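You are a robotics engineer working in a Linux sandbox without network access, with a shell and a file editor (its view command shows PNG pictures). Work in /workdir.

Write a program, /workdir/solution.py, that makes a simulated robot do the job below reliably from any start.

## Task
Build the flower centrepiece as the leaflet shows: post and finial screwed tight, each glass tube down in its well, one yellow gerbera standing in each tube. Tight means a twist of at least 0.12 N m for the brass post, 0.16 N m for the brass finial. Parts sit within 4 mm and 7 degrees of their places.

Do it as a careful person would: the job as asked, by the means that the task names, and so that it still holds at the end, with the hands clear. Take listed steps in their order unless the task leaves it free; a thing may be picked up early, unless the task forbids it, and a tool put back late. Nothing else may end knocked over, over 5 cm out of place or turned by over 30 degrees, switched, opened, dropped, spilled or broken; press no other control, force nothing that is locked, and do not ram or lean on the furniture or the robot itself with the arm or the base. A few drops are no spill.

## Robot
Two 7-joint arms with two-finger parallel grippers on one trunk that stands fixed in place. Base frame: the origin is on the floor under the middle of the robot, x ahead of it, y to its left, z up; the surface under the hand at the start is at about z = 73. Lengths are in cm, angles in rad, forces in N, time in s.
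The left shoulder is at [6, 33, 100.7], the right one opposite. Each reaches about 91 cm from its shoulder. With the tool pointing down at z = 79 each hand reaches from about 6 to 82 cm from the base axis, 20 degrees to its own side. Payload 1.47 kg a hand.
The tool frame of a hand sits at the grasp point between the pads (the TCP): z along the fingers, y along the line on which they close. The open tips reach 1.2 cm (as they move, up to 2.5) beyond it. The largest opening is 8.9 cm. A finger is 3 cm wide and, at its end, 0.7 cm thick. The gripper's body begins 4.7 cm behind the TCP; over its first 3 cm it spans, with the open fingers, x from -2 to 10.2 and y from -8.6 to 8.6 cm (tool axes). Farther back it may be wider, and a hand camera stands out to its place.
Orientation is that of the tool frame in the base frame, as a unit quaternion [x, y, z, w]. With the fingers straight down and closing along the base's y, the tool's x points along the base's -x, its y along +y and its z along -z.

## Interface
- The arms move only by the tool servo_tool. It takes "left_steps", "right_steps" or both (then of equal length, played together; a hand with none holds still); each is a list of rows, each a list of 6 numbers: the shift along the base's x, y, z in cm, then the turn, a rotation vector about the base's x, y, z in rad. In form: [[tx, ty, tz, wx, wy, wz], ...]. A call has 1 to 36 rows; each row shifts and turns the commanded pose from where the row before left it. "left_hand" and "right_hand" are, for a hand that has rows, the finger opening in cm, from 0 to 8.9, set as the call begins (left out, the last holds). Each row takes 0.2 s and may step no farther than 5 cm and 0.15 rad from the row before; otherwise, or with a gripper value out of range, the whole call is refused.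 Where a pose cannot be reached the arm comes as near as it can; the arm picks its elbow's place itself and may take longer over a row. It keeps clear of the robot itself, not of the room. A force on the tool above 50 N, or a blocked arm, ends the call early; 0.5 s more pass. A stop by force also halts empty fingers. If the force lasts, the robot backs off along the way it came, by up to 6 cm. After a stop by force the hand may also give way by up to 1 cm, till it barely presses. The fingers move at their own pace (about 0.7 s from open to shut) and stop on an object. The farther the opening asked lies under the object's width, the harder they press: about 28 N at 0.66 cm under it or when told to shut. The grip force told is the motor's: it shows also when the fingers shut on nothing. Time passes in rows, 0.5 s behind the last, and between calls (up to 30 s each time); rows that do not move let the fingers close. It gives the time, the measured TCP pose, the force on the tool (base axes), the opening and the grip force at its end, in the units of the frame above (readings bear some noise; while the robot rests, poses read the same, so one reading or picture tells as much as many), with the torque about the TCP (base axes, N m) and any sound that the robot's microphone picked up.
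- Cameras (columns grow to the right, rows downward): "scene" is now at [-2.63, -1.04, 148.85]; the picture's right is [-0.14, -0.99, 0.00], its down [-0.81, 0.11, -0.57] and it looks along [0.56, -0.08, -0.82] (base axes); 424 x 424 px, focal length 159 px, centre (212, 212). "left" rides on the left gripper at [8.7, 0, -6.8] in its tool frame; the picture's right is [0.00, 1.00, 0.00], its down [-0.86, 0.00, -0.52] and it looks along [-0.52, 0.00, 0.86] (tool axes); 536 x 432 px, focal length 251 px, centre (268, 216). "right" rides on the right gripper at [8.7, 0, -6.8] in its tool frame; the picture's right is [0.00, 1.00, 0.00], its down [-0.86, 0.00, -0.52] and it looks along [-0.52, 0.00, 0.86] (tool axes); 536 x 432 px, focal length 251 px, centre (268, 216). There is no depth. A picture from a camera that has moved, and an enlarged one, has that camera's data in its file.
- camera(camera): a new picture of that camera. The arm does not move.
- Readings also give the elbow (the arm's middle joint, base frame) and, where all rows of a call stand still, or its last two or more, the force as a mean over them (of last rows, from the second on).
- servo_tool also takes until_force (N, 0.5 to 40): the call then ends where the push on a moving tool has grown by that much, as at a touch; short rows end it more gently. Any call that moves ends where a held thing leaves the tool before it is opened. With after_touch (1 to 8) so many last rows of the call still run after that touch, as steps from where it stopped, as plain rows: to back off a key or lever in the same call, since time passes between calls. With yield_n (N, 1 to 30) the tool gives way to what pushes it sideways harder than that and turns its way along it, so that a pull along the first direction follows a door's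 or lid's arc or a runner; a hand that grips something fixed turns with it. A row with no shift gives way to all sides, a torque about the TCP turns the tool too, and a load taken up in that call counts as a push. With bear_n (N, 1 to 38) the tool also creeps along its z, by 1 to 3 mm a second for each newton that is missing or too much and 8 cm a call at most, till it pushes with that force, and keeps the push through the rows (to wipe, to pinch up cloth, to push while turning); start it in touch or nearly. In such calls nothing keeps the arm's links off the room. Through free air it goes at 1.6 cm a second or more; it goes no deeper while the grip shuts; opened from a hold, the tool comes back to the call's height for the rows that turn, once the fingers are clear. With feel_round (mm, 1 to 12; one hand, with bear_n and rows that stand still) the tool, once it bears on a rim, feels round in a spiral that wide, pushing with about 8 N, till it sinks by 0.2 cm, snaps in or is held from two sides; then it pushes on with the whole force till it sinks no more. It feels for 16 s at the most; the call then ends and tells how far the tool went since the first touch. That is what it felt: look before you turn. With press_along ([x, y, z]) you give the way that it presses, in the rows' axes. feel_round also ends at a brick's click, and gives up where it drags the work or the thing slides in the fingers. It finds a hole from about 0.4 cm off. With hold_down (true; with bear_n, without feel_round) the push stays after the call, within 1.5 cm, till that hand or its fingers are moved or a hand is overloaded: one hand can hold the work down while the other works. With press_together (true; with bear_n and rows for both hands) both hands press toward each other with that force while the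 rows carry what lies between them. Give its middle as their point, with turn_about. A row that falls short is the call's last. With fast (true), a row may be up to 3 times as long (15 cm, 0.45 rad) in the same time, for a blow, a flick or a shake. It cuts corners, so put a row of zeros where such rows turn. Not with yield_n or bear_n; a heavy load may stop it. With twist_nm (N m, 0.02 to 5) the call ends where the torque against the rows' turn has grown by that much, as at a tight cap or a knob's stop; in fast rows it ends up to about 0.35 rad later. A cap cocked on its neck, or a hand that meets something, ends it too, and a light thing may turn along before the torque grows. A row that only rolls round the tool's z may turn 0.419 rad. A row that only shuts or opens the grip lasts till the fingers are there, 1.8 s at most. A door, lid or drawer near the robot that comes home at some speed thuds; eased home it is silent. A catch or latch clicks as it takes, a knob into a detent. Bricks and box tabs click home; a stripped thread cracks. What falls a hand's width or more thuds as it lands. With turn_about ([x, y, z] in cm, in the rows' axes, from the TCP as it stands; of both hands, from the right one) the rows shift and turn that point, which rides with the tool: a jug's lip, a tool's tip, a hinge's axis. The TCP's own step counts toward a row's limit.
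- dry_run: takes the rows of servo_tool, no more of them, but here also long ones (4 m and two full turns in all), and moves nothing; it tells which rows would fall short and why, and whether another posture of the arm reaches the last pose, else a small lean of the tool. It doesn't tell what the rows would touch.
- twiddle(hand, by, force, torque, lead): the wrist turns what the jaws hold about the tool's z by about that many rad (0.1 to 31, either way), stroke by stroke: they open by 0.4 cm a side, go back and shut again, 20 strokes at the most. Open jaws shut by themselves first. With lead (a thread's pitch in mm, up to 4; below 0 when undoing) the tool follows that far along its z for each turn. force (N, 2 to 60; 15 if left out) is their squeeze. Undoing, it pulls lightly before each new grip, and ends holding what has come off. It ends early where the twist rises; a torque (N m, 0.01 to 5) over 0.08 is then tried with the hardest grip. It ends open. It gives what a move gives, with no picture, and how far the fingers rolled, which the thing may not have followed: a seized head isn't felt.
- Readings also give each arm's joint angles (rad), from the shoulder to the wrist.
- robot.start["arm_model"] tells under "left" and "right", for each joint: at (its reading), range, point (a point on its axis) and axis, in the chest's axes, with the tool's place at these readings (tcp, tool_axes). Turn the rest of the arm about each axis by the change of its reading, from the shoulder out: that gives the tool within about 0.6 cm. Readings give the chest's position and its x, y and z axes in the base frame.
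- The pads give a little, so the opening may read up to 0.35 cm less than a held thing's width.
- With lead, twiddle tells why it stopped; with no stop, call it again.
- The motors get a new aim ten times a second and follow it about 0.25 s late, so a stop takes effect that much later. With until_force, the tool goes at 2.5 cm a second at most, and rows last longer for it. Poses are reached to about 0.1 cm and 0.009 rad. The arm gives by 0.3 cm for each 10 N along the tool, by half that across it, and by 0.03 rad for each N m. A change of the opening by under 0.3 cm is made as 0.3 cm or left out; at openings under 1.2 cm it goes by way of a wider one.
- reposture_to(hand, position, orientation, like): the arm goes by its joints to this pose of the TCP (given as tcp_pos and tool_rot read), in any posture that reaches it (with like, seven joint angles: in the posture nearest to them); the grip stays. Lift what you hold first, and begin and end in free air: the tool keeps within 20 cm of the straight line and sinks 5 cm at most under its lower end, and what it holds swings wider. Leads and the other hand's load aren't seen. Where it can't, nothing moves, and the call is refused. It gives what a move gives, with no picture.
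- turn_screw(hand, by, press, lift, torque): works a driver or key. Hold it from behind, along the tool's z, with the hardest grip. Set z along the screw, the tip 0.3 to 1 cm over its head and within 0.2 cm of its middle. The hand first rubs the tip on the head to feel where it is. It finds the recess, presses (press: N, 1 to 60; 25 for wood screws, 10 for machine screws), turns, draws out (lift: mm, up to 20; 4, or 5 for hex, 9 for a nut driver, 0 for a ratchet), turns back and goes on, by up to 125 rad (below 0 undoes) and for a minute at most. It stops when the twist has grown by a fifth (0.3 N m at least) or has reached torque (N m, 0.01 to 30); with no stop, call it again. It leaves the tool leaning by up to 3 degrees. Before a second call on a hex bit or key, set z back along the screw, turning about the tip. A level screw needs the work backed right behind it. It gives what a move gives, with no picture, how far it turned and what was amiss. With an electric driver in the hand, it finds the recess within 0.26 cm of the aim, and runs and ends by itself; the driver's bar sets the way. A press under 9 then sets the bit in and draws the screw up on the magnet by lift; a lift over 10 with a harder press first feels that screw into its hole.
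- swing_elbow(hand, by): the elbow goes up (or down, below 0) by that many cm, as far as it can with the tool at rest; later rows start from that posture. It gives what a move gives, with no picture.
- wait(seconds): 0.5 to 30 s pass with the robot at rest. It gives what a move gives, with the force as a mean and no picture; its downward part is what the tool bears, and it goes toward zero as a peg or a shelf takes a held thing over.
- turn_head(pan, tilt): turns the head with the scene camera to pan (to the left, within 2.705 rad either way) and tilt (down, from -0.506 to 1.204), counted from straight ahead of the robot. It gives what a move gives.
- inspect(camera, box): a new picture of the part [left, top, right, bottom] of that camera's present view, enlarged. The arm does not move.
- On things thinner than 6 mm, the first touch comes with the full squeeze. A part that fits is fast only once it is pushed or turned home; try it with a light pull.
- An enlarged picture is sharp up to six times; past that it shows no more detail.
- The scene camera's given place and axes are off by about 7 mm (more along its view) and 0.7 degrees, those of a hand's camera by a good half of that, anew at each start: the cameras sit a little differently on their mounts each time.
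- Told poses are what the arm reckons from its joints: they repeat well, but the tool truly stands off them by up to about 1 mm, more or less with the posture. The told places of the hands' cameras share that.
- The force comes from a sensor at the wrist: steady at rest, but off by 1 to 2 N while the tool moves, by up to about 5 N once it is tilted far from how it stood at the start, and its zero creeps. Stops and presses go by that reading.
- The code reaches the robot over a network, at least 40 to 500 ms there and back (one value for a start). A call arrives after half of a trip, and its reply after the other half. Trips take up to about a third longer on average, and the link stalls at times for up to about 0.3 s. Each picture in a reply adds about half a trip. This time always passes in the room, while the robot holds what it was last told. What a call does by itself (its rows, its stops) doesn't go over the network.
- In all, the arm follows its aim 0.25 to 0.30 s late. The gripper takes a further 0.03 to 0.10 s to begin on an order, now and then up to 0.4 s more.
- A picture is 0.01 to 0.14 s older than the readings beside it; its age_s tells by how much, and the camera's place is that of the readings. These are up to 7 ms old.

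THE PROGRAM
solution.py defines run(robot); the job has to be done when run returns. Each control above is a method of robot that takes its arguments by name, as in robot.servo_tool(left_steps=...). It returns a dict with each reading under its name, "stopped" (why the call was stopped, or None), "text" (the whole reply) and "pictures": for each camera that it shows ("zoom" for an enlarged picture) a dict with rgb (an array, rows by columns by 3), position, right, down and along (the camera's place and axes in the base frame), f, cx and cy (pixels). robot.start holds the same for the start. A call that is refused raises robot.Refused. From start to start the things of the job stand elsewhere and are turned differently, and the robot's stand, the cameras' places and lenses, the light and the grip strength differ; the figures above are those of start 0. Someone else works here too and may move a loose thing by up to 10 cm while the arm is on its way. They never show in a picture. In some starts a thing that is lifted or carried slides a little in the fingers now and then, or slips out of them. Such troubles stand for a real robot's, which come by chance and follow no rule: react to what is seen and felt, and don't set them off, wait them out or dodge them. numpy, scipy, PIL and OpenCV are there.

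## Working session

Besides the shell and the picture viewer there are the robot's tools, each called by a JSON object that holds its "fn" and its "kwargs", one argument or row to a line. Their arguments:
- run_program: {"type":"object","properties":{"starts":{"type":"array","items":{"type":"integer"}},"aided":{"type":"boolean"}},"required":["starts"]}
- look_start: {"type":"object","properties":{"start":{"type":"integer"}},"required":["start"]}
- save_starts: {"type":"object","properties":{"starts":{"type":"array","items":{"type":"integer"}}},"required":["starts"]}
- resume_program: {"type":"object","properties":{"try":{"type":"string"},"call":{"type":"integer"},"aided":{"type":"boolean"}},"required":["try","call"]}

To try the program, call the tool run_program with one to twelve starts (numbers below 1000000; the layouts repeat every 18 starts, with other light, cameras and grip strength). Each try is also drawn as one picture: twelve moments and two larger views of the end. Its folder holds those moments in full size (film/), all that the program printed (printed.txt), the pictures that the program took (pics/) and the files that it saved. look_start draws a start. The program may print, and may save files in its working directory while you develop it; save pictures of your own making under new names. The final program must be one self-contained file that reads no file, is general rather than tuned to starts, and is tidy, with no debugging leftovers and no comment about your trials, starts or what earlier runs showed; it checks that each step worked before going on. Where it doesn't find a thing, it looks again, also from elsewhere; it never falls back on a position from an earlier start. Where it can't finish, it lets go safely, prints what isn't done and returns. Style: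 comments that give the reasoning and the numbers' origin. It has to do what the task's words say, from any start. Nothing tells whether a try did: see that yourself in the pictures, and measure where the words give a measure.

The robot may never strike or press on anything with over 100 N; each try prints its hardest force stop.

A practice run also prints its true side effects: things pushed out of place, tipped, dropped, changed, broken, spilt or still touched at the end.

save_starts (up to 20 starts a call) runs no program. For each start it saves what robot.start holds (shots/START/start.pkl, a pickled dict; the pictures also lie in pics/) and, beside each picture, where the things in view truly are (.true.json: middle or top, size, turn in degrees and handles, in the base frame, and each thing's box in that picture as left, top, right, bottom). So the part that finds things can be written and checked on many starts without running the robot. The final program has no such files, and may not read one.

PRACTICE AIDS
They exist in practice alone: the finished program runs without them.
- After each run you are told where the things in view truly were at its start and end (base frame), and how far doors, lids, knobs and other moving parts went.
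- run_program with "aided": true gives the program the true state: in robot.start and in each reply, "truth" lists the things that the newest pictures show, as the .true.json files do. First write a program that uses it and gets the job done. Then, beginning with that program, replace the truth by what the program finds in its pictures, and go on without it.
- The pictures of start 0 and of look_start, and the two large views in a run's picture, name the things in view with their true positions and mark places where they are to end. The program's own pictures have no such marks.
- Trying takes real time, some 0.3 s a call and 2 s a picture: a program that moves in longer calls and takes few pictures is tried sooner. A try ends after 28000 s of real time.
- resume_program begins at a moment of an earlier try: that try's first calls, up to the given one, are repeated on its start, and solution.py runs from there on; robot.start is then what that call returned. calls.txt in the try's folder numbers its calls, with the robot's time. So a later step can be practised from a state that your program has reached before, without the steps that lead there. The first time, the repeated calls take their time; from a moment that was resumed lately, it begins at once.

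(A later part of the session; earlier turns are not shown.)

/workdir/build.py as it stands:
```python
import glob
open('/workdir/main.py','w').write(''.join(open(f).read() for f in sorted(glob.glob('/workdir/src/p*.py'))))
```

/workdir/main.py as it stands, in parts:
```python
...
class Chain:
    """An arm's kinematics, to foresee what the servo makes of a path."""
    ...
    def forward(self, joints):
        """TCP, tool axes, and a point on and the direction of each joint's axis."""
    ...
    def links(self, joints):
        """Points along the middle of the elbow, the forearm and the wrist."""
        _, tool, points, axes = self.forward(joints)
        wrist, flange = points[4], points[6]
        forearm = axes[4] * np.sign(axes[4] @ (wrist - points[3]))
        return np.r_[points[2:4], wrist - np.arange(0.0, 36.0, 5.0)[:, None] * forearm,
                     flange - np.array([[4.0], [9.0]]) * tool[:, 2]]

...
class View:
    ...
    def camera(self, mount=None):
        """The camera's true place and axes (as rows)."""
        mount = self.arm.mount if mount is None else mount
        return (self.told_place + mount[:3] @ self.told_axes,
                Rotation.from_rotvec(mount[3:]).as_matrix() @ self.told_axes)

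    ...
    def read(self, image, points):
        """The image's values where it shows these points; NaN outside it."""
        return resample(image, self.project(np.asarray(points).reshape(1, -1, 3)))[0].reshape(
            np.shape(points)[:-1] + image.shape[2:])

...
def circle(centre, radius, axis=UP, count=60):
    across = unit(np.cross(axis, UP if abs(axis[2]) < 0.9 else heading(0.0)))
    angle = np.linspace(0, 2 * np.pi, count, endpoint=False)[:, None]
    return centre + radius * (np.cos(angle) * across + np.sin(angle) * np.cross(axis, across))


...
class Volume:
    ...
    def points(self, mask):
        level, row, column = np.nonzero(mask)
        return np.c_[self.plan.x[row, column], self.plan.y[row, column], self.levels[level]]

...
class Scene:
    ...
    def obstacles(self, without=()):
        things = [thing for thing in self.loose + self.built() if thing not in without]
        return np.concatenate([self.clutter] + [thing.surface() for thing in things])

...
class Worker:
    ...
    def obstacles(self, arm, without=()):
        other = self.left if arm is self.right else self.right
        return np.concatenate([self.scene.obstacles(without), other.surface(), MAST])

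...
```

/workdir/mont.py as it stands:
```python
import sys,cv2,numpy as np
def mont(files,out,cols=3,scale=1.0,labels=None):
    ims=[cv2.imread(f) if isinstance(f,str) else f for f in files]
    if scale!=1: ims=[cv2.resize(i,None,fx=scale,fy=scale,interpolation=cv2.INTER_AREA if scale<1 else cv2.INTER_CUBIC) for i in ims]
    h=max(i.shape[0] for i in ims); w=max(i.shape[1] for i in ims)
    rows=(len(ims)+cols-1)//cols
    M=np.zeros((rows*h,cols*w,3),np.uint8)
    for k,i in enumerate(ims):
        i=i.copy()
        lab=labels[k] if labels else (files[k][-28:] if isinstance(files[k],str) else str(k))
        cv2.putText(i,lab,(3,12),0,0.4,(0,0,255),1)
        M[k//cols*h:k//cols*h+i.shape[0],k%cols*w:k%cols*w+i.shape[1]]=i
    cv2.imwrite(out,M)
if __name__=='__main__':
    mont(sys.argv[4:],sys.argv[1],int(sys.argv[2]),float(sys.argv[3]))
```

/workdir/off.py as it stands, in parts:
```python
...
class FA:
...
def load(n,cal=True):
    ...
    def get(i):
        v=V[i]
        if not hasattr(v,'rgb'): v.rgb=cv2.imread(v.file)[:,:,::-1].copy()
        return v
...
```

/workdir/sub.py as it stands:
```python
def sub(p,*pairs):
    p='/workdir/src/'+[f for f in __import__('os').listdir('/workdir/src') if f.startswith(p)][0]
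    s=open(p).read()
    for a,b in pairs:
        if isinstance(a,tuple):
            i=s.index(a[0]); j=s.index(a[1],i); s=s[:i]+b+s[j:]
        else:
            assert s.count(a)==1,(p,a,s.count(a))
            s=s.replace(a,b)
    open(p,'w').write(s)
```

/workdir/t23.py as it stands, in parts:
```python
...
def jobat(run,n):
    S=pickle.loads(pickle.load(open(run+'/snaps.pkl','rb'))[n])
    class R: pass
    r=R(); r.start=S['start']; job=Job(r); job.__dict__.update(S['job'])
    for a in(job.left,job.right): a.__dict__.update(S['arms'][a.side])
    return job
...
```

```bash
cd /workdir; cat src/p8*.py
```

```text
# --- The job ------------------------------------------------------------------

# Twists in N m, as the wrist feels them.  The post's thread stiffens to about 0.21 and then meets a stop.
# It must go right onto that stop, or the finial would turn it on, and the holder's rings with it.
FIRST_TWIST = 0.05
FULL_TWIST = {"post": 0.27, "finial": 0.3}  # about twice the task's least
LEAST_TWIST = {"post": 0.12, "finial": 0.16}
TWIST_NOISE = 0.015
LIGHT_GRIP = 8.0  # N; enough to run a free part, too little to drag a tight one back as the fingers return
MOST_LEAN, LEAN_NOISE = 7.0, 1.0  # of a flower: the task's limit, and what its measure may be off
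PITCH = 1.0  # mm; both threads
ATTEMPTS, MOST_SETBACKS = 5, 20  # in a row, and in all


class Job(Worker):
    """The leaflet's steps."""

    surveyed = checked = False

    def upright_places(self, load, base, axis=UP):
        return [(abs(yaw) / 200, tipped(load.standing(base, yaw), base, axis), None)
                for yaw in np.arange(-120.0, 121.0, 15.0)]

    def seat(self, places, mouth):
        """Lower the right hand's load into its place, which it begins to enter at the mouth's height."""
        arm = self.right
        self.travel(arm, places(arm.load), legs=2)
        self.see_foot(arm)
        pose = arm.nearest(places(arm.load))
        placed = arm.load.at(pose)
        arm.go(shifted(pose, (mouth + 1.2 - placed.base[2]) * placed.axis), step=2.0)
        arm.settle()
        # A light touch stops at a chamfer, a steady push takes it past, and feeling round finds a missed hole.
        push = {"bear_n": 7.0, "press_along": [0.0, 0.0, -1.0]}
        for aid in (None, push, dict(push, feel_round=3.0), push):
            if aid:
                arm.servo([STILL] * 5, **aid)
                arm.rebase()
                note("feel", len(aid), (arm.tcp - pose[:3]).round(2), arm.force)
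            if not aid or arm.tcp[2] - pose[2] > 0.25:
                touched = arm.move(shifted(arm.pose, (pose[2] - 0.6 - arm.pose[2]) * placed.axis), 0.4, until_force=4.0)
                arm.rest()
                note("seat", bool(touched), (arm.tcp - pose[:3]).round(2), arm.force)
            arm.check_load()
            if arm.tcp[2] - pose[2] < 0.25:
                break
        # A part that has slid in the fingers bears early.  It is safe to let go once it is well past the mouth.
        if not touched or not -0.3 < arm.tcp[2] - pose[2] < 0.7 * (mouth - placed.base[2]):
            raise Setback(f"the {placed.name} does not go into its place")
        self.let_go(arm)

    def put_on(self, kind, places, mouth):
        self.fetch(self.right, kind, places)
        self.seat(places, mouth)
        self.scene.stacked += 1
        if kind is Holder:
            self.scene.foot.twist = 0.0
        self.right.rise(6.0)

    def put_post(self):
        self.put_on(Post, lambda load: self.upright_places(load, self.scene.foot.seated(Post).base), FOOT_STUD_TOP)

    def put_holder(self):
        def places(load):
            foot = self.scene.foot
            aligned = foot.angle - load.at(load.standing(foot.base, 0.0)).angle + 72.0 * np.arange(5)
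            return [(abs(wrap(yaw)) / 200, load.standing(at_height(foot.base, POST_TOP), yaw), None) for yaw in aligned]

        self.put_on(Holder, places, STUD_TOP)
        self.align_holder()

    def put_finial(self):
        self.put_on(Finial, lambda load: self.upright_places(load, self.scene.foot.seated(Finial).base), STUD_TOP)

    def come_onto(self, part, tips):
        """Bring the open fingers down round a part of the stack, with their tips at this height."""
        arm, scene = self.right, self.scene
        opening = opening_for(part)

        def goals():
            point = at_height(scene.foot.base, tips + tip_length(2 * part.radius))
            return [(abs(yaw) / 100, pose_at(point, yaw), None) for yaw in (0.0, 30.0, -30.0, 60.0, -60.0)]

        self.travel(arm, goals(), opening, legs=2)
        self.see_foot(arm)
        goal = arm.nearest(goals())
        arm.go(shifted(goal, 5.5 * UP), opening=opening)
        arm.go(shifted(goal, 0.8 * UP), until_force=6.0)
        arm.settle()
        arm.go(goal, step=0.4, until_force=6.0)

    def lift_off(self, part):
        self.right.grip(opening_for(part))
        self.right.rise(6.0)

    def twiddle(self, by, twist):
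        """Turn what is between the right fingers by so many rad; returns whether the twist was reached first."""
        arm = self.right
        reply = arm.update(self.robot.twiddle(hand=arm.side, by=by, force=LIGHT_GRIP, torque=twist,
                                              lead=float(np.copysign(PITCH, by))))
        arm.rebase()
        note("twiddle", by, twist, reply["stopped"], reply.get("fingers rolled"), arm.pose.round(2))
        return "rose to the torque" in (reply["stopped"] or "")

    def run_down(self, part):
        """Run a part down its thread, some 25 to 40 rad, till it begins to bind."""
        if not any(self.twiddle(31.0, FIRST_TWIST) for _ in range(5)):
            self.lift_off(part)
            raise Setback(f"the {part.name} does not take on its thread")

    def wrench(self, part):
        """Turn a part on with the hardest grip, in small steps; returns the twist that was felt twice at rest."""
        arm = self.right
        if not arm.chain.follow(arm.joints, between(arm.pose, turned_by(arm.pose, -95.0), 1.0)):
            arm.go(turned_by(arm.pose, 100.0), opening=opening_for(part))
        arm.rest()
        zero, felt = arm.torque[2], []
        if abs(arm.grip(0.0) - 2 * part.radius) > 0.45:
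            self.lift_off(part)
            raise Setback(f"the {part.name} is not between the fingers")
        # The thread binds within 45 degrees.  A weak grip slips before the full twist, and bites anew every 30.
        while len(felt) < 30 and sum(one > FULL_TWIST[part.name] for one in felt) < 2:
            arm.go(turned_by(arm.pose, -3.0))
            arm.rest()
            felt.append(arm.torque[2] - zero)
        note("wrench", np.round(felt, 2), arm.force)
        self.lift_off(part)
        return sorted(felt)[-2]

    def tighten(self, part, tips):
        """Wrench a part till its twist is known to be over the task's least."""
        for _ in range(3):
            self.come_onto(part, tips)
            self.run_down(part)
            if self.wrench(part) > LEAST_TWIST[part.name] + TWIST_NOISE:
                return
        raise Setback(f"the {part.name} does not come tight")

    def tighten_post(self):
        self.tighten(Post, FOOT_TOP + 3.0)
        self.scene.fast = 1

    def turn_rings(self, part, tips, by):
        """Turn the holder by so many degrees, with the fingers on its hub or on the finial that clamps it."""
        self.come_onto(part, tips)
        self.right.grip(0.0)
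        self.right.go(turned_by(self.right.pose, by))
        self.scene.foot.twist += by
        self.lift_off(part)

    def align_holder(self):
        """Turn the loose holder till its rings are over the wells."""
        for _ in range(3):
            twist = self.look_at_holder()
            if abs(twist) < 1.0:
                return
            self.turn_rings(Holder, POST_TOP + RING_HEIGHT + 0.2, -twist)

    def ease_holder_back(self):
        """Undo what the finial's last turn has dragged the holder along, since that would tilt the tubes."""
        twist = self.look_at_holder()
        if twist < -2.0:
            # The post gives way before the finial does.  It loses 0.006 N m a degree, and has 0.09 to spare.
            self.turn_rings(Finial, HUB_TOP + 0.8, min(-twist, 10.0))
            if self.look_at_holder() < twist + 1.0:  # the rings have stayed, so it was the finial after all
                self.tighten(Finial, HUB_TOP + 0.8)

    def tighten_finial(self):
        # The rings are checked while the finial barely binds: undoing it once it is tight would undo the post.
        for _ in range(3):
            self.come_onto(Finial, HUB_TOP + 1.1)
            self.run_down(Finial)
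            self.lift_off(Finial)
            if abs(self.look_at_holder()) < 1.6:
                break
            self.come_onto(Finial, HUB_TOP + 0.9)
            fast = self.twiddle(-1.5, 0.08)  # any more twist would be tried with the hardest grip
            self.lift_off(Finial)
            if fast:
                break
            self.align_holder()
        self.tighten(Finial, HUB_TOP + 0.8)
        self.scene.fast = 3
        self.ease_holder_back()

    def look_at_holder(self):
        """Measure the foot and the holder on it from above; returns how far the rings are turned from the wells."""
        foot = self.scene.foot
        view = self.look(self.right, at_height(foot.base, POST_TOP), FOOT_R + 0.5)
        # The holder may have turned by more than a fit can follow: first find its dark spokes.
        brightness, hub = view.tones()[..., 2].copy(), at_height(foot.base, POST_TOP + RING_HEIGHT)
        foot.twist = min(np.arange(-36.0, 36.0, 4.0), key=lambda twist: np.nanmean(
            view.read(brightness, np.linspace(hub, five_places(hub, foot.angle + twist), 12)[4:8])))
        self.see_foot(self.right, view)
        return self.scene.foot.twist

    def put_tube(self):
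        arm, scene = self.right, self.scene
        well = min(set(range(5)) - scene.tubes)

        def places(load):
            tube = scene.foot.tube(well)
            return self.upright_places(load, tube.base, tube.axis)

        self.fetch(arm, Tube, places)
        self.seat(places, POST_TOP + RING_HEIGHT)
        scene.tubes.add(well)
        arm.rise(6.0)
        self.see_tube(well, arm.photo(*scene.foot.tube(well).sight()))
        if well not in scene.tubes:
            raise Setback("the tube is not seen down in its well")

    def letting_down(self, pose, well):
        """The two poses by which the hand lays an upright stem onto its tube's rim, away from the other flowers.

        A stem that topples freely strikes the rim, and its end kicks out till it leans by 9 degrees.
        So it is leant half the way in the grip, and the rest of the way against one loosened finger.
        """
        tube, side = self.scene.foot.tube(well), tool_axes(*pose[3:])[:, 1]
        outward = unit(at_height(tube.base - self.scene.foot.base, 0.0))
        side = side * np.copysign(1.0, side @ outward)
        leant = tipped(pose, tube.at(TUBE_FLOOR), unit(tube.axis + np.radians(2.6) * unit(side + 0.7 * outward)))
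        return leant, shifted(leant, 0.4 * side)

    def flower_places(self, load, wells):
        """Poses with the stem upright and as deep in a tube as the fingers allow."""
        goals, obstacles = [], self.scene.obstacles(without=self.scene.loose)
        for rank, well in enumerate(wells):
            floor = self.scene.foot.tube(well).at(TUBE_FLOOR)
            for way in np.arange(-95.0, 16.0, 5.0):  # of the fingers; these keep the hand side on to the right camera
                pose = load.standing(floor, way + load.grip.turn)
                pose = shifted(pose, max(TUBE_TOP + 0.42 - hand_corners(pose, 0.0)[:16, 2].min(), 0.0) * UP)
                last = self.letting_down(pose, well)[1]
                leaving = [shifted(last, -back * fingers(last)) for back in (0.0, BACK_OFF / 2, BACK_OFF)]
                if hand_clears(leaving, load.grip.opening, obstacles, 0.2):
                    goals.append((3.0 * rank + abs(way + 40) / 80, pose, well))
        return goals

    def see_stem(self):
        """Measure how the flower sits in the left hand, from the side."""
        load, pose = self.left.load, self.left.measured()
        axes = tool_axes(*pose[3:])

        def held(change):
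            axis = Rotation.from_rotvec([0.0, change[2], 0.0]).apply(load.axis)
            return load.base + load.grip.height * (load.axis - axis) + [change[0], 0.0, change[1]], axis

        def shape(change):
            base, axis = held(change)
            return Flower(pose[:3] + axes @ base, axes @ axis).shape(load.grip.height - 3.0)

        view = self.right.photo(load.at(pose).at(5.0), 8.0)
        # A wide search finds a stem that has slid; a narrow one is not led astray by another stem behind it.
        reaches = (2.0, 1.0, 0.5, 0.25, 0.15)
        change, shares = max((fit([view], shape, np.zeros(3), [1.0, 0.6, 0.15], reaches[first:]) for first in range(3)),
                             key=lambda fitted: fitted[1].sum())
        note("stem", change.round(3), shares.round(2))
        if shares.mean() < 0.45:
            raise Setback("the stem is not to be seen under the left hand")
        load.base, load.axis = held(change)

    def plant(self, well, pose):
        """Lower the stem to its tube's floor, lay it onto the rim and draw the hand back."""
        arm = self.left
        arm.settle()
        arm.move(pose, step=0.5, until_force=4.0)
        note("plant", (arm.tcp - pose[:3]).round(2), pose.round(1), arm.force)
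        arm.check_load()
        if arm.tcp[2] - pose[2] > 2.5:
            raise Setback("the stem does not go into its tube")
        leant, aside = self.letting_down(arm.pose, well)
        arm.move(arm.unwrapped(leant), step=0.2, until_force=3.0)
        opening, arm.load = arm.load.grip.opening, None
        arm.grip(1.25)  # the least opening that the fingers go to directly
        arm.move(shifted(arm.pose, (aside - leant)[:3]), step=0.1)
        arm.grip(opening)
        self.scene.flowers[well] = self.scene.foot.flower(well)
        arm.go(shifted(arm.pose, -BACK_OFF * fingers(arm.pose)), step=1.0)

    def take_again(self, well, grip):
        """Take a planted stem anew and lift it upright; returns the pose to plant it at, or None for lack of room."""
        arm, scene, opening = self.left, self.scene, 3.6  # wide enough for a stem anywhere on the rim
        obstacles, flower = self.obstacles(arm), scene.flowers.pop(well)
        for turn, tip, height in itertools.product((0.0, -15.0, 15.0), (0.0, -6.0, 6.0), (11.9, 11.6)):
            # The fingers close on the tube's middle and sweep the stem upright between them.
            axes = tool_axes(arm.pose[3] + turn, arm.pose[4] + tip)
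            aside = (flower.at(height) - scene.foot.tube(well).at(height)) @ axes[:, 1]
            goal = arm.unwrapped(pose_of(flower.at(height) - axes @ [0.0, aside, grip.depth], axes))
            load, back = Load(flower, goal, grip), shifted(goal, -BACK_OFF * fingers(goal))
            path = between(arm.pose, back, 1.0) + between(back, goal, 1.0)
            places = hand_clears(path, opening, obstacles, 0.15) and self.flower_places(load, [well])
            if places:
                pose = min((arm.unwrapped(pose) for _, pose, _ in places), key=lambda pose: abs(pose[3] - goal[3]))
                track = arm.chain.follow(arm.joints, path + between(goal, pose, 1.0))
                if track and scene.can_part(arm, pose, track[-1], obstacles):
                    note("again", turn, tip, height, goal.round(1), pose.round(1))
                    arm.go(back, opening=opening)
                    arm.go(goal, step=1.0, until_force=4.0)
                    arm.grip(0.0)
                    arm.load = load
                    arm.go(shifted(pose, 0.4 * UP), step=0.3, until_force=8.0)
                    return pose
        scene.flowers[well] = flower
        return None

    def straighten(self, well, grip):
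        """Measure a planted flower's lean, and plant it anew if its end has skidded."""
        tube = self.scene.foot.tube(well)
        for tries_left in reversed(range(4)):
            views = [arm.photo(tube.at(TUBE_LENGTH + 2.0), 7.0) for arm in (self.left, self.right)]
            flower = self.scene.flowers[well] = leaning_flower(tube, views) or self.scene.foot.flower(well)
            pose = self.take_again(well, grip) if tries_left and flower.lean > MOST_LEAN - LEAN_NOISE else None
            if pose is None:
                return
            self.plant(well, pose)

    def put_flower(self):
        arm, scene = self.left, self.scene
        self.watch()
        self.see_foot(self.right)
        # The farthest tube comes first, so that the hand never reaches past a standing flower.
        empty = scene.tubes - set(scene.flowers)
        wells = sorted(empty, key=lambda well: -apart(scene.foot.tube(well).base, arm.shoulder))
        self.fetch(arm, Flower, lambda load: self.flower_places(load, wells[:1]))
        _, well = self.travel(arm, self.flower_places(arm.load, wells), legs=2)
        arm.settle()
        self.see_stem()
        grip, pose = arm.load.grip, arm.nearest(self.flower_places(arm.load, [well]))
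        arm.go(shifted(pose, (arm.pose[2] - pose[2]) * UP))
        arm.go(shifted(pose, (TUBE_TOP + 1.5 - arm.load.at(pose).base[2]) * UP), step=2.0)
        self.plant(well, pose)
        self.straighten(well, grip)
        self.home(arm)
        view = self.right.photo(scene.flowers[well].at(HEAD_AT), 6.0)
        if not has_flower(scene.foot.tube(well), [view]):
            raise Setback("the flower is not seen standing in its tube")

    def last_look(self):
        foot = self.scene.foot
        self.home(self.left)
        view = self.look(self.right, at_height(foot.base, WELL_BOTTOM + HEAD_AT), 11.0)
        if not all(has_flower(foot.tube(well), [view]) for well in range(5)):
            raise Setback("a tube has no flower standing in it")
        self.checked = True

    def clear_hands(self):
        """Put back what the hands hold and move them out of the way."""
        for arm in (self.left, self.right):
            arm.rest()
            arm.rebase()
            if arm.load and arm.holds():
                try:
                    self.set_down(arm, [(0.0, arm.load.taken_at, None)])
                except Setback:  # it slipped on the way, or its old place is out of reach
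                    if arm.holds():
                        self.set_down(arm, self.resting_places(arm, arm.load))
            arm.load = None
            self.home(arm)

    def to_do(self):
        """The names and the methods of the steps that are left, in the leaflet's order."""
        scene = self.scene
        steps = [(scene.stacked < 1, "post on the foot", self.put_post),
                 (scene.fast < 1, "post tight", self.tighten_post),
                 (scene.stacked < 2, "holder on the post", self.put_holder),
                 (scene.stacked < 3, "finial on the post", self.put_finial),
                 (scene.fast < 3, "finial tight", self.tighten_finial)]
        steps += [(len(scene.tubes) < count, f"tube {count}", self.put_tube) for count in range(1, 6)]
        steps += [(len(scene.flowers) < count, f"flower {count}", self.put_flower) for count in range(1, 6)]
        steps += [(not self.checked, "last look", self.last_look)]
        return [(name, step) for left, name, step in steps if left]

    def build(self):
        in_a_row = setbacks = 0
        while self.to_do() and in_a_row < ATTEMPTS and setbacks < MOST_SETBACKS:
            try:
                if not self.surveyed:
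                    self.clear_hands()
                    self.survey()
                    self.surveyed = True
                note("STEP", self.to_do()[0][0])
                _, step = self.to_do()[0]
                step()
                in_a_row = 0
            except (Setback, self.robot.Refused) as setback:
                print(f"Setback: {setback}.")
                in_a_row, setbacks, self.surveyed = in_a_row + 1, setbacks + 1, False
        for _ in range(2):
            with contextlib.suppress(Setback, self.robot.Refused):
                self.clear_hands()
        left = [name for name, _ in self.to_do()]
        left += [f"a flower upright (it leans by {flower.lean:.0f} degrees)"
                 for flower in self.scene.flowers.values() if flower.lean > MOST_LEAN]
        print(f"Not done: {', '.join(left)}." if left else "The centrepiece is built.")


def note(*words):
    pass


def run(robot):
    Job(robot).build()
```

```bash
cd /workdir; cat devsol.py; cat > solution.py <<'E'
import pickle
def run(robot):
    print(robot.start['text'][:1500])
    r=robot.camera(camera='scene')
    r2=robot.camera(camera='right')
    pickle.dump(dict(start=robot.start,scene=r,right=r2),open('state.pkl','wb'))
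    for pan,tilt in ((0.3,0.9),):
        robot.turn_head(pan=pan,tilt=tilt)
        robot.inspect(camera='scene',box=[100,100,324,324])
E
```

```text
import sys; sys.path.insert(0,'/workdir')
import devrun
def run(robot): devrun.run(robot, attempts=4)
```

{"fn": "resume_program", "kwargs": {
  "try": "054_start79",
  "call": 1173,
  "aided": true
}}

```text
start 79: the program ran to its end; ended at 2253 s after 4 calls; force stops 0; side effects: posy flower is still touched; posy flower is still touched; picture: runs/058_start79/film.png
truly, at the start (base frame, cm): marble foot middle [55.7, -22.4, 74.5], turned 7.0 degrees; five-ring tube holder middle [68.9, -53.8, 73.8], turned -3.0 degrees; glass flower tube middle [38.9, -19.8, 78.0], turned -11.0 degrees; glass flower tube middle [42.3, -54.7, 78.0], turned -106.0 degrees; glass flower tube middle [57.7, -43.1, 78.5], turned -75.0 degrees; glass flower tube middle [40.2, -30.5, 78.0], turned 16.0 degrees; glass flower tube middle [69.3, -30.0, 78.0], turned 41.0 degrees; yellow silk gerbera middle [46.8, 1.8, 75.9], turned -81.0 degrees; yellow silk gerbera middle [53.0, 7.0, 75.9], turned 99.0 degrees; yellow silk gerbera middle [57.7, 0.4, 75.9], turned -81.0 degrees; yellow silk gerbera middle [63.9, 5.7, 75.9], turned 99.0 degrees; yellow silk gerbera middle [68.6, -0.9, 75.9], turned -81.0 degrees; brass post middle [52.8, -54.0, 74.1], turned -165.0 degrees; brass finial middle [35.9, -43.2, 74.4], turned -30.0 degrees; wooden tube stand middle [54.7, -40.7, 73.8], turned -95.0 degrees; wooden flower rest middle [58.1, 3.4, 74.6], turned -97.0 degrees
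truly, at the end (base frame, cm): marble foot middle [56.6, -28.5, 74.5], turned 7.0 degrees; five-ring tube holder middle [57.1, -28.4, 81.1], turned 6.0 degrees; glass flower tube middle [52.1, -32.6, 79.0], turned -11.0 degrees; glass flower tube middle [59.1, -34.0, 79.0], turned -136.0 degrees; glass flower tube middle [57.8, -22.6, 79.0], turned -74.0 degrees; glass flower tube middle [51.4, -25.6, 79.0], turned 16.0 degrees; glass flower tube middle [62.6, -27.8, 79.0], turned 42.0 degrees; yellow silk gerbera middle [46.6, 1.6, 76.6], turned 75.0 degrees; yellow silk gerbera middle [52.9, 7.0, 75.9], turned 98.0 degrees; yellow silk gerbera middle [58.9, -34.6, 82.6], turned -38.0 degrees; yellow silk gerbera middle [63.8, 5.7, 75.9], turned 98.0 degrees; yellow silk gerbera middle [62.5, -28.2, 84.7], turned -88.0 degrees; brass post middle [56.6, -28.5, 78.9], turned -50.0 degrees; brass finial middle [56.6, -28.5, 83.3], turned -172.0 degrees; wooden tube stand middle [54.7, -40.7, 73.8], turned -95.0 degrees; centrepiece leaflet middle [86.2, -20.6, 86.3], turned -84.0 degrees
time: 2250.2
left_tcp_pos: [61.71, -26.64, 88.86]
left_tool_rot: [0.594, -0.381, 0.597, 0.383]
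left_force: [1.1, 0.9, -0.2]
left_torque: [-0.04, 0.07, -0.25]
left_finger_gap: 0.51
left_finger_force: 20.6
left_joint angles: [0.077, 1.89, 1.576, 1.365, -0.513, -0.316, -1.361]
left_elbow: [33.32, 25.6, 91.49]
right_tcp_pos: [47.34, -41.67, 109.99]
right_tool_rot: [-0.455, 0.873, 0.082, 0.155]
right_force: [-1.1, -2.7, 0.3]
right_torque: [0.31, -0.12, 0.07]
right_finger_gap: 8.87
right_finger_force: 0.0
right_joint angles: [1.569, 0.504, -2.248, 1.953, 0.735, 1.585, 1.412]
right_elbow: [10.08, -21.71, 127.89]
left joints allow a turn about the tool's z of: [4.712, -5.934]
the left forearm leant on something, up to 45 N
chest position: [-0.07, 0.01, 100.7]
chest axes: [[1.0, 0.0, 0.0008], [0.0, 1.0, -0.0001], [-0.0008, 0.0001, 1.0]]
head pan, tilt: [-0.316, 0.89]
hardest press of base, trunk or arm so far: 45 N
```

```bash
cd /workdir; ls runs/058_start79/pics | tail; cat > t30.py <<'E'
from t23 import *
S=pickle.load(open('runs/058_start79/state.pkl','rb'))
job=jobat('runs/054_start79',1150)
a=job.left
j=np.array(S['start']['left_joint angles'])
tcp,tool,pts,axes=a.chain.forward(j)
print(tcp); print(pts); print(a.chain.links(j))
ob=job.obstacles(a)
t=KDTree(ob); d,i=t.query(a.chain.links(j)); print(d); print(ob[i])
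E
python3 t30.py
```

```text
1246_scene.json
1246_scene.png
1247_right.json
1247_right.png
1249_zoom.json
1249_zoom.png
[ 61.788 -26.595  88.802]
[[  5.967  33.002 100.7  ]
 [  5.967  33.002 100.7  ]
 [ 33.707  30.876  91.505]
 [ 33.316  25.642  91.529]
 [ 44.731  -7.271  87.106]
 [ 44.731  -7.271  87.106]
 [ 55.537 -12.981  88.728]]
[[33.707 30.876 91.505]
 [33.316 25.642 91.529]
 [44.731 -7.271 87.106]
 [44.13  -2.316 87.403]
 [43.53   2.639 87.699]
 [42.929  7.594 87.996]
 [42.328 12.549 88.292]
 [41.728 17.504 88.589]
 [41.127 22.459 88.885]
 [40.527 27.414 89.181]
 [53.868 -9.346 88.707]
 [51.783 -4.802 88.682]]
[16.835 16.758  8.413  9.448 11.656 12.089 13.542 14.503 12.32  11.947 12.593 11.334]
[[41.6   27.6   77.   ]
 [41.6   26.7   77.   ]
 [45.315 -6.498 78.75 ]
 [45.389 -5.902 78.754]
 [46.1    5.1   76.6  ]
 [46.1    5.1   76.6  ]
 [47.702  9.749 76.181]
 [42.5   26.7   77.4  ]
 [42.5   26.7   77.4  ]
 [42.5   27.6   77.4  ]
 [47.365 -6.75  78.24 ]
 [46.804 -6.077 78.581]]
```

View /workdir/runs/058_start79/film.png

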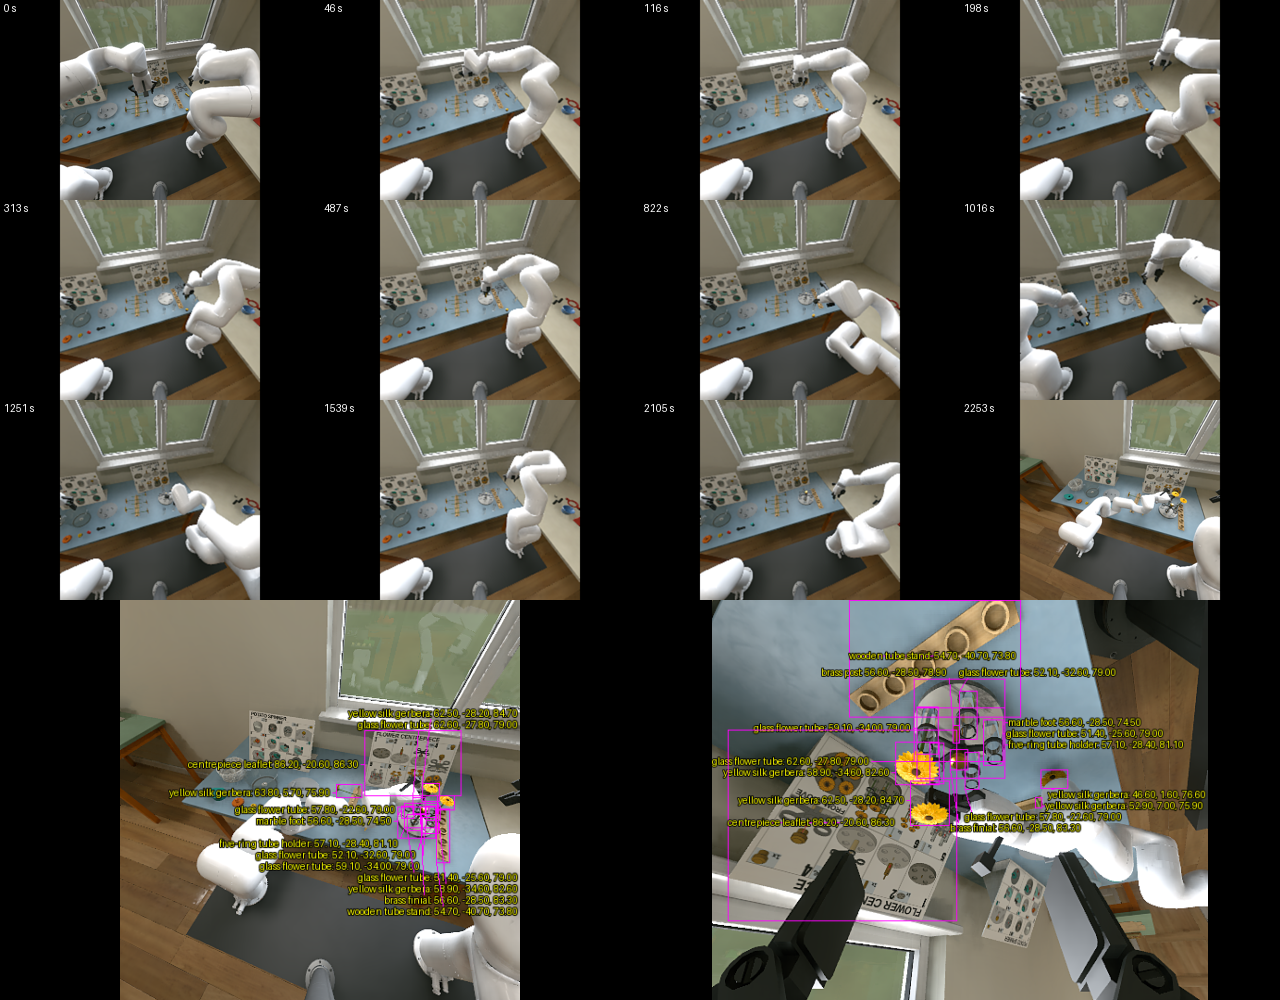

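```bash
cd /workdir; cat >> t30.py <<'E'
print(axes)
import cv2
for key,name in(('right','1247_right'),):
    p=S[key]['pictures'][key]
    im=cv2.resize(p['rgb'][:,:,::-1].copy(),None,fx=2,fy=2,interpolation=cv2.INTER_CUBIC)
    def pr(q):
        d=q-np.array(p['position']); z=d@p['along']; return (int(2*(p['cx']+p['f']*d@np.array(p['right'])/z)),int(2*(p['cy']+p['f']*d@np.array(p['down'])/z)))
    for q in a.chain.links(j): cv2.circle(im,pr(q),4,(0,0,255),-1)
    for s in np.arange(-10,11,2): cv2.circle(im,pr(pts[5]+s*axes[5]),3,(0,255,0) if s>0 else (255,0,0),-1)
    cv2.imwrite('view/a.png',im)
E
python3 t30.py | tail -7
```

```text
[[ 0.     0.    -1.   ]
 [ 0.076  0.997  0.   ]
 [-0.947  0.073  0.314]
 [-0.313  0.019 -0.949]
 [-0.12   0.991  0.059]
 [ 0.189  0.082 -0.979]
 [-0.417  0.909 -0.005]]
```

View /workdir/view/a.png

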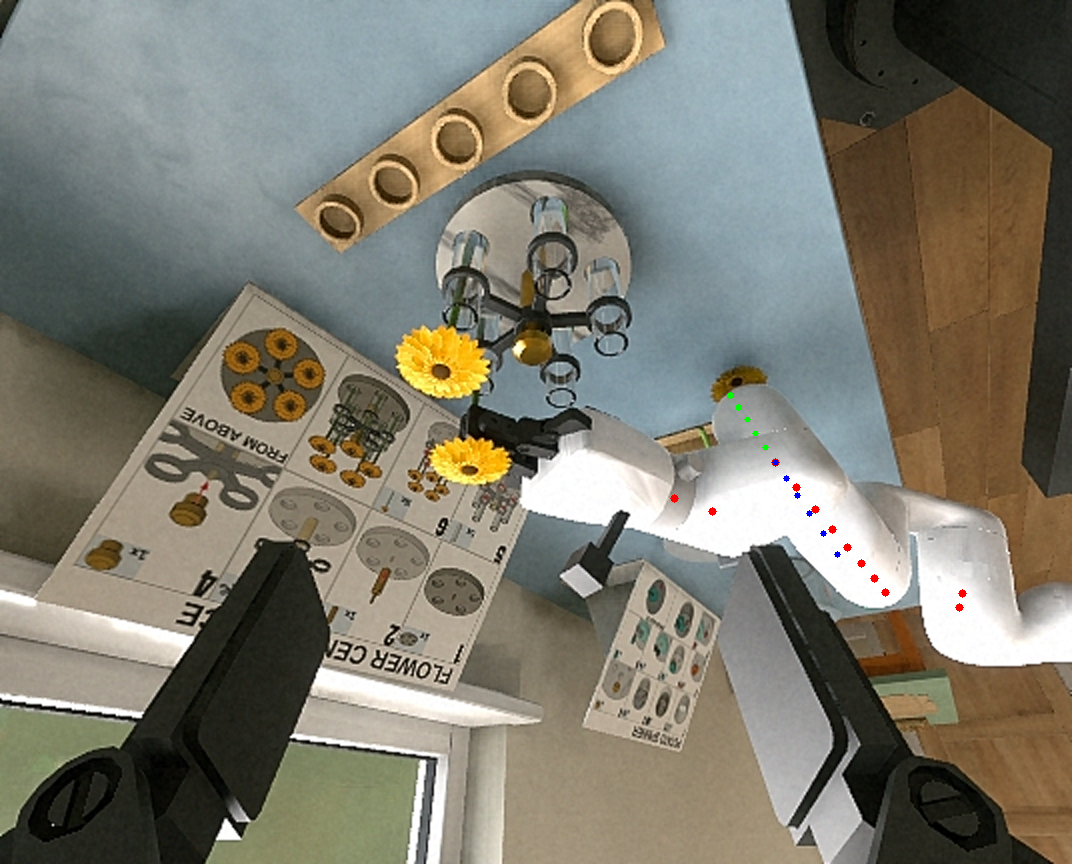

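View /workdir/runs/058_start79/pics/1249_zoom.png

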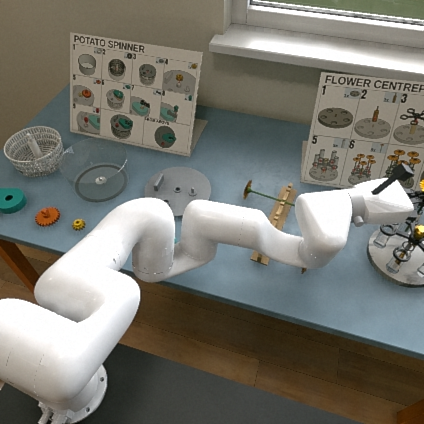

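```bash
cd /workdir; cp -r src src_bak2; python3 - <<'E'
from sub import sub
sub('p1',('''        wrist, flange = points[4], points[6]
        forearm = axes[4] * np.sign(axes[4] @ (wrist - points[3]))
        return np.r_[points[2:4], wrist - np.arange(0.0, 36.0, 5.0)[:, None] * forearm,
                     flange - np.array([[4.0], [9.0]]) * tool[:, 2]]
''','''        elbow, wrist, flange = points[[3, 4, 6]]
        forearm = axes[4] * np.sign(axes[4] @ (wrist - elbow))
        # The forearm holds both joints from one side, where it stands out by about 9 cm.
        forks = [elbow + 4.5 * axes[3], elbow + 4.0 * axes[3] + 7.0 * forearm,
                 wrist + 3.5 * axes[5], wrist + 3.0 * axes[5] - 6.0 * forearm]
        return np.r_[points[2:4], forks, wrist - np.arange(0.0, 36.0, 5.0)[:, None] * forearm,
                     flange - np.array([[4.0], [9.0]]) * tool[:, 2]]
'''))
E
cat > t31.py <<'E'
from t23 import *
import cv2,json
S=pickle.load(open('runs/058_start79/state.pkl','rb'))
job=jobat('runs/054_start79',1150)
ims=[]
def draw(path,js,s):
    p=json.load(open(path+'.json')); p=p.get('camera',p)
    im=cv2.resize(cv2.imread(path+'.png'),None,fx=s,fy=s,interpolation=cv2.INTER_CUBIC)
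    def pr(q):
        d=q-np.array(p['position']); z=d@np.array(p['along']); return (int(s*(p['cx']+p['f']*d@np.array(p['right'])/z)),int(s*(p['cy']+p['f']*d@np.array(p['down'])/z))),z
    for a,j in js:
        for k,q in enumerate(a.chain.links(np.array(j))):
            c,z=pr(q)
            if z>5: cv2.circle(im,c,int(s*p['f']*5.5/z),(0,160,0) if 2<=k<6 else (0,0,255),1)
    return im
print(open('runs/058_start79/pics/1249_zoom.json').read()[:400])
st=S['start']
js=[(job.left,st['left_joint angles']),(job.right,st['right_joint angles'])]
a=draw('runs/058_start79/pics/1249_zoom',js,1.8)
s0=job.robot.start
b=draw('runs/054_start79/pics/000_scene',[(job.left,s0['left_joint angles']),(job.right,s0['right_joint angles'])],1.8)
cv2.imwrite('view/a.png',np.hstack([a,b]))
E
python3 t31.py
```

```text
{"position": [-2.59, 2.39, 149.37], "right": [0.2952, -0.9554, 0.0003], "down": [-0.7476, -0.2311, -0.6227], "along": [0.595, 0.1836, -0.7825], "f": 360.1, "cx": 212.0, "cy": 212.0, "age_s": 0.044}
```

View /workdir/view/a.png

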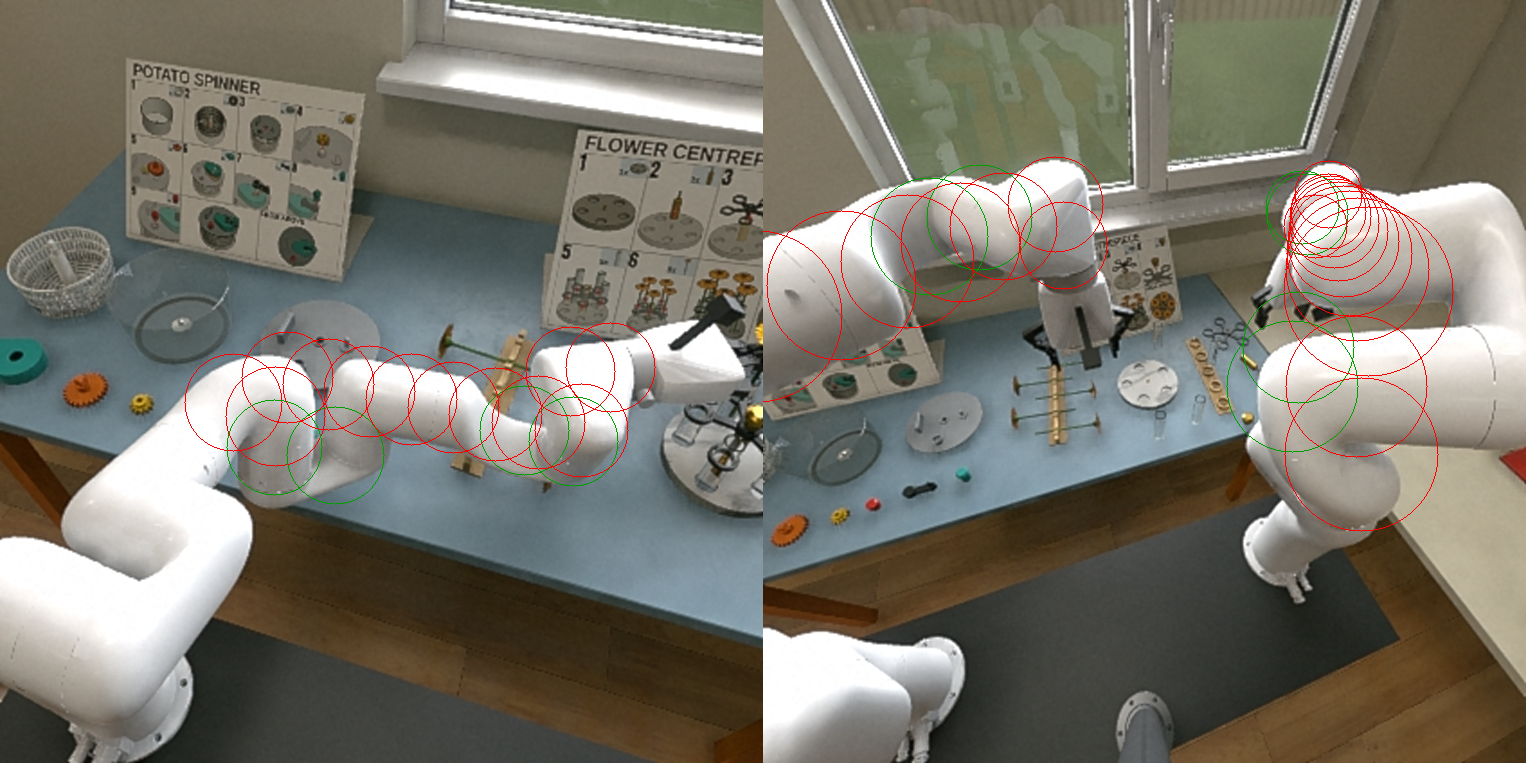

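```bash
cd /workdir; cat > t32.py <<'E'
from off import *
import cv2,json
ims=[]
for n in (0,3,5,8,11,14):
    st=pickle.load(open(f'shots/{n}/start.pkl','rb'))
    p=st['pictures']['scene']; s=1.2
    im=cv2.resize(p['rgb'][:,:,::-1].copy(),None,fx=s,fy=s,interpolation=cv2.INTER_CUBIC)
    def pr(q):
        d=q-np.array(p['position']); z=d@np.array(p['along']); return (int(s*(p['cx']+p['f']*d@np.array(p['right'])/z)),int(s*(p['cy']+p['f']*d@np.array(p['down'])/z))),z
    for side in('left','right'):
        c=Chain(st,side); j=np.array(st[side+'_joint angles']); _,tool,P,A=c.forward(j)
        if n==0: print(side,j); print(P); print(A); print(np.array(st['arm_model'][side]['point']))
        for k in (3,5):
            for t in np.arange(-14,15,2.):
                q,z=pr(P[k]+t*A[k]); cv2.circle(im,q,2 if t else 4,(0,200,0) if t>0 else (255,0,0) if t<0 else (0,0,255),-1)
    ims.append(im)
cv2.imwrite('view/a.png',np.vstack([np.hstack(ims[:3]),np.hstack(ims[3:])]))
E
python3 t32.py
```

```text
left [ 0.096  0.103  0.405  1.747 -0.042  1.3   -2.632]
[[  5.977  32.992 100.7  ]
 [  5.977  32.992 100.7  ]
 [  8.972  32.704 129.842]
 [ 13.552  30.193 129.354]
 [ 44.326  13.35  127.658]
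 [ 44.326  13.35  127.658]
 [ 50.955   9.637 117.955]]
[[ 0.     0.    -1.   ]
 [ 0.095  0.995  0.   ]
 [-0.102  0.01  -0.995]
 [ 0.478  0.878 -0.04 ]
 [-0.841  0.47   0.267]
 [ 0.488  0.873 -0.   ]
 [-0.     0.     1.   ]]
[[ 6.   33.    0.  ]
 [ 6.   33.    0.  ]
 [ 9.01 32.71 29.14]
 [13.59 30.2  28.65]
 [44.37 13.37 26.94]
 [44.37 13.37 26.94]
 [50.99  9.66 17.23]]
right [ 1.283 -0.74  -0.73   2.192 -0.466  1.55  -2.431]
[[  6.003 -33.008 100.7  ]
 [  6.003 -33.008 100.7  ]
 [  0.4   -51.958 122.337]
 [  4.581 -50.178 124.976]
 [ 32.93  -30.396 131.163]
 [ 32.93  -30.396 131.163]
 [ 38.687 -25.449 121.46 ]]
[[ 0.     0.     1.   ]
 [-0.959  0.283  0.   ]
 [-0.191 -0.647  0.738]
 [-0.575  0.683  0.45 ]
 [ 0.758  0.652 -0.021]
 [-0.652  0.758  0.001]
 [-0.001  0.    -1.   ]]
[[  6.   -33.     0.  ]
 [  6.   -33.     0.  ]
 [  0.4  -51.96  21.63]
 [  4.58 -50.18  24.27]
 [ 32.92 -30.38  30.44]
 [ 32.92 -30.38  30.44]
 [ 38.68 -25.43  20.74]]
```

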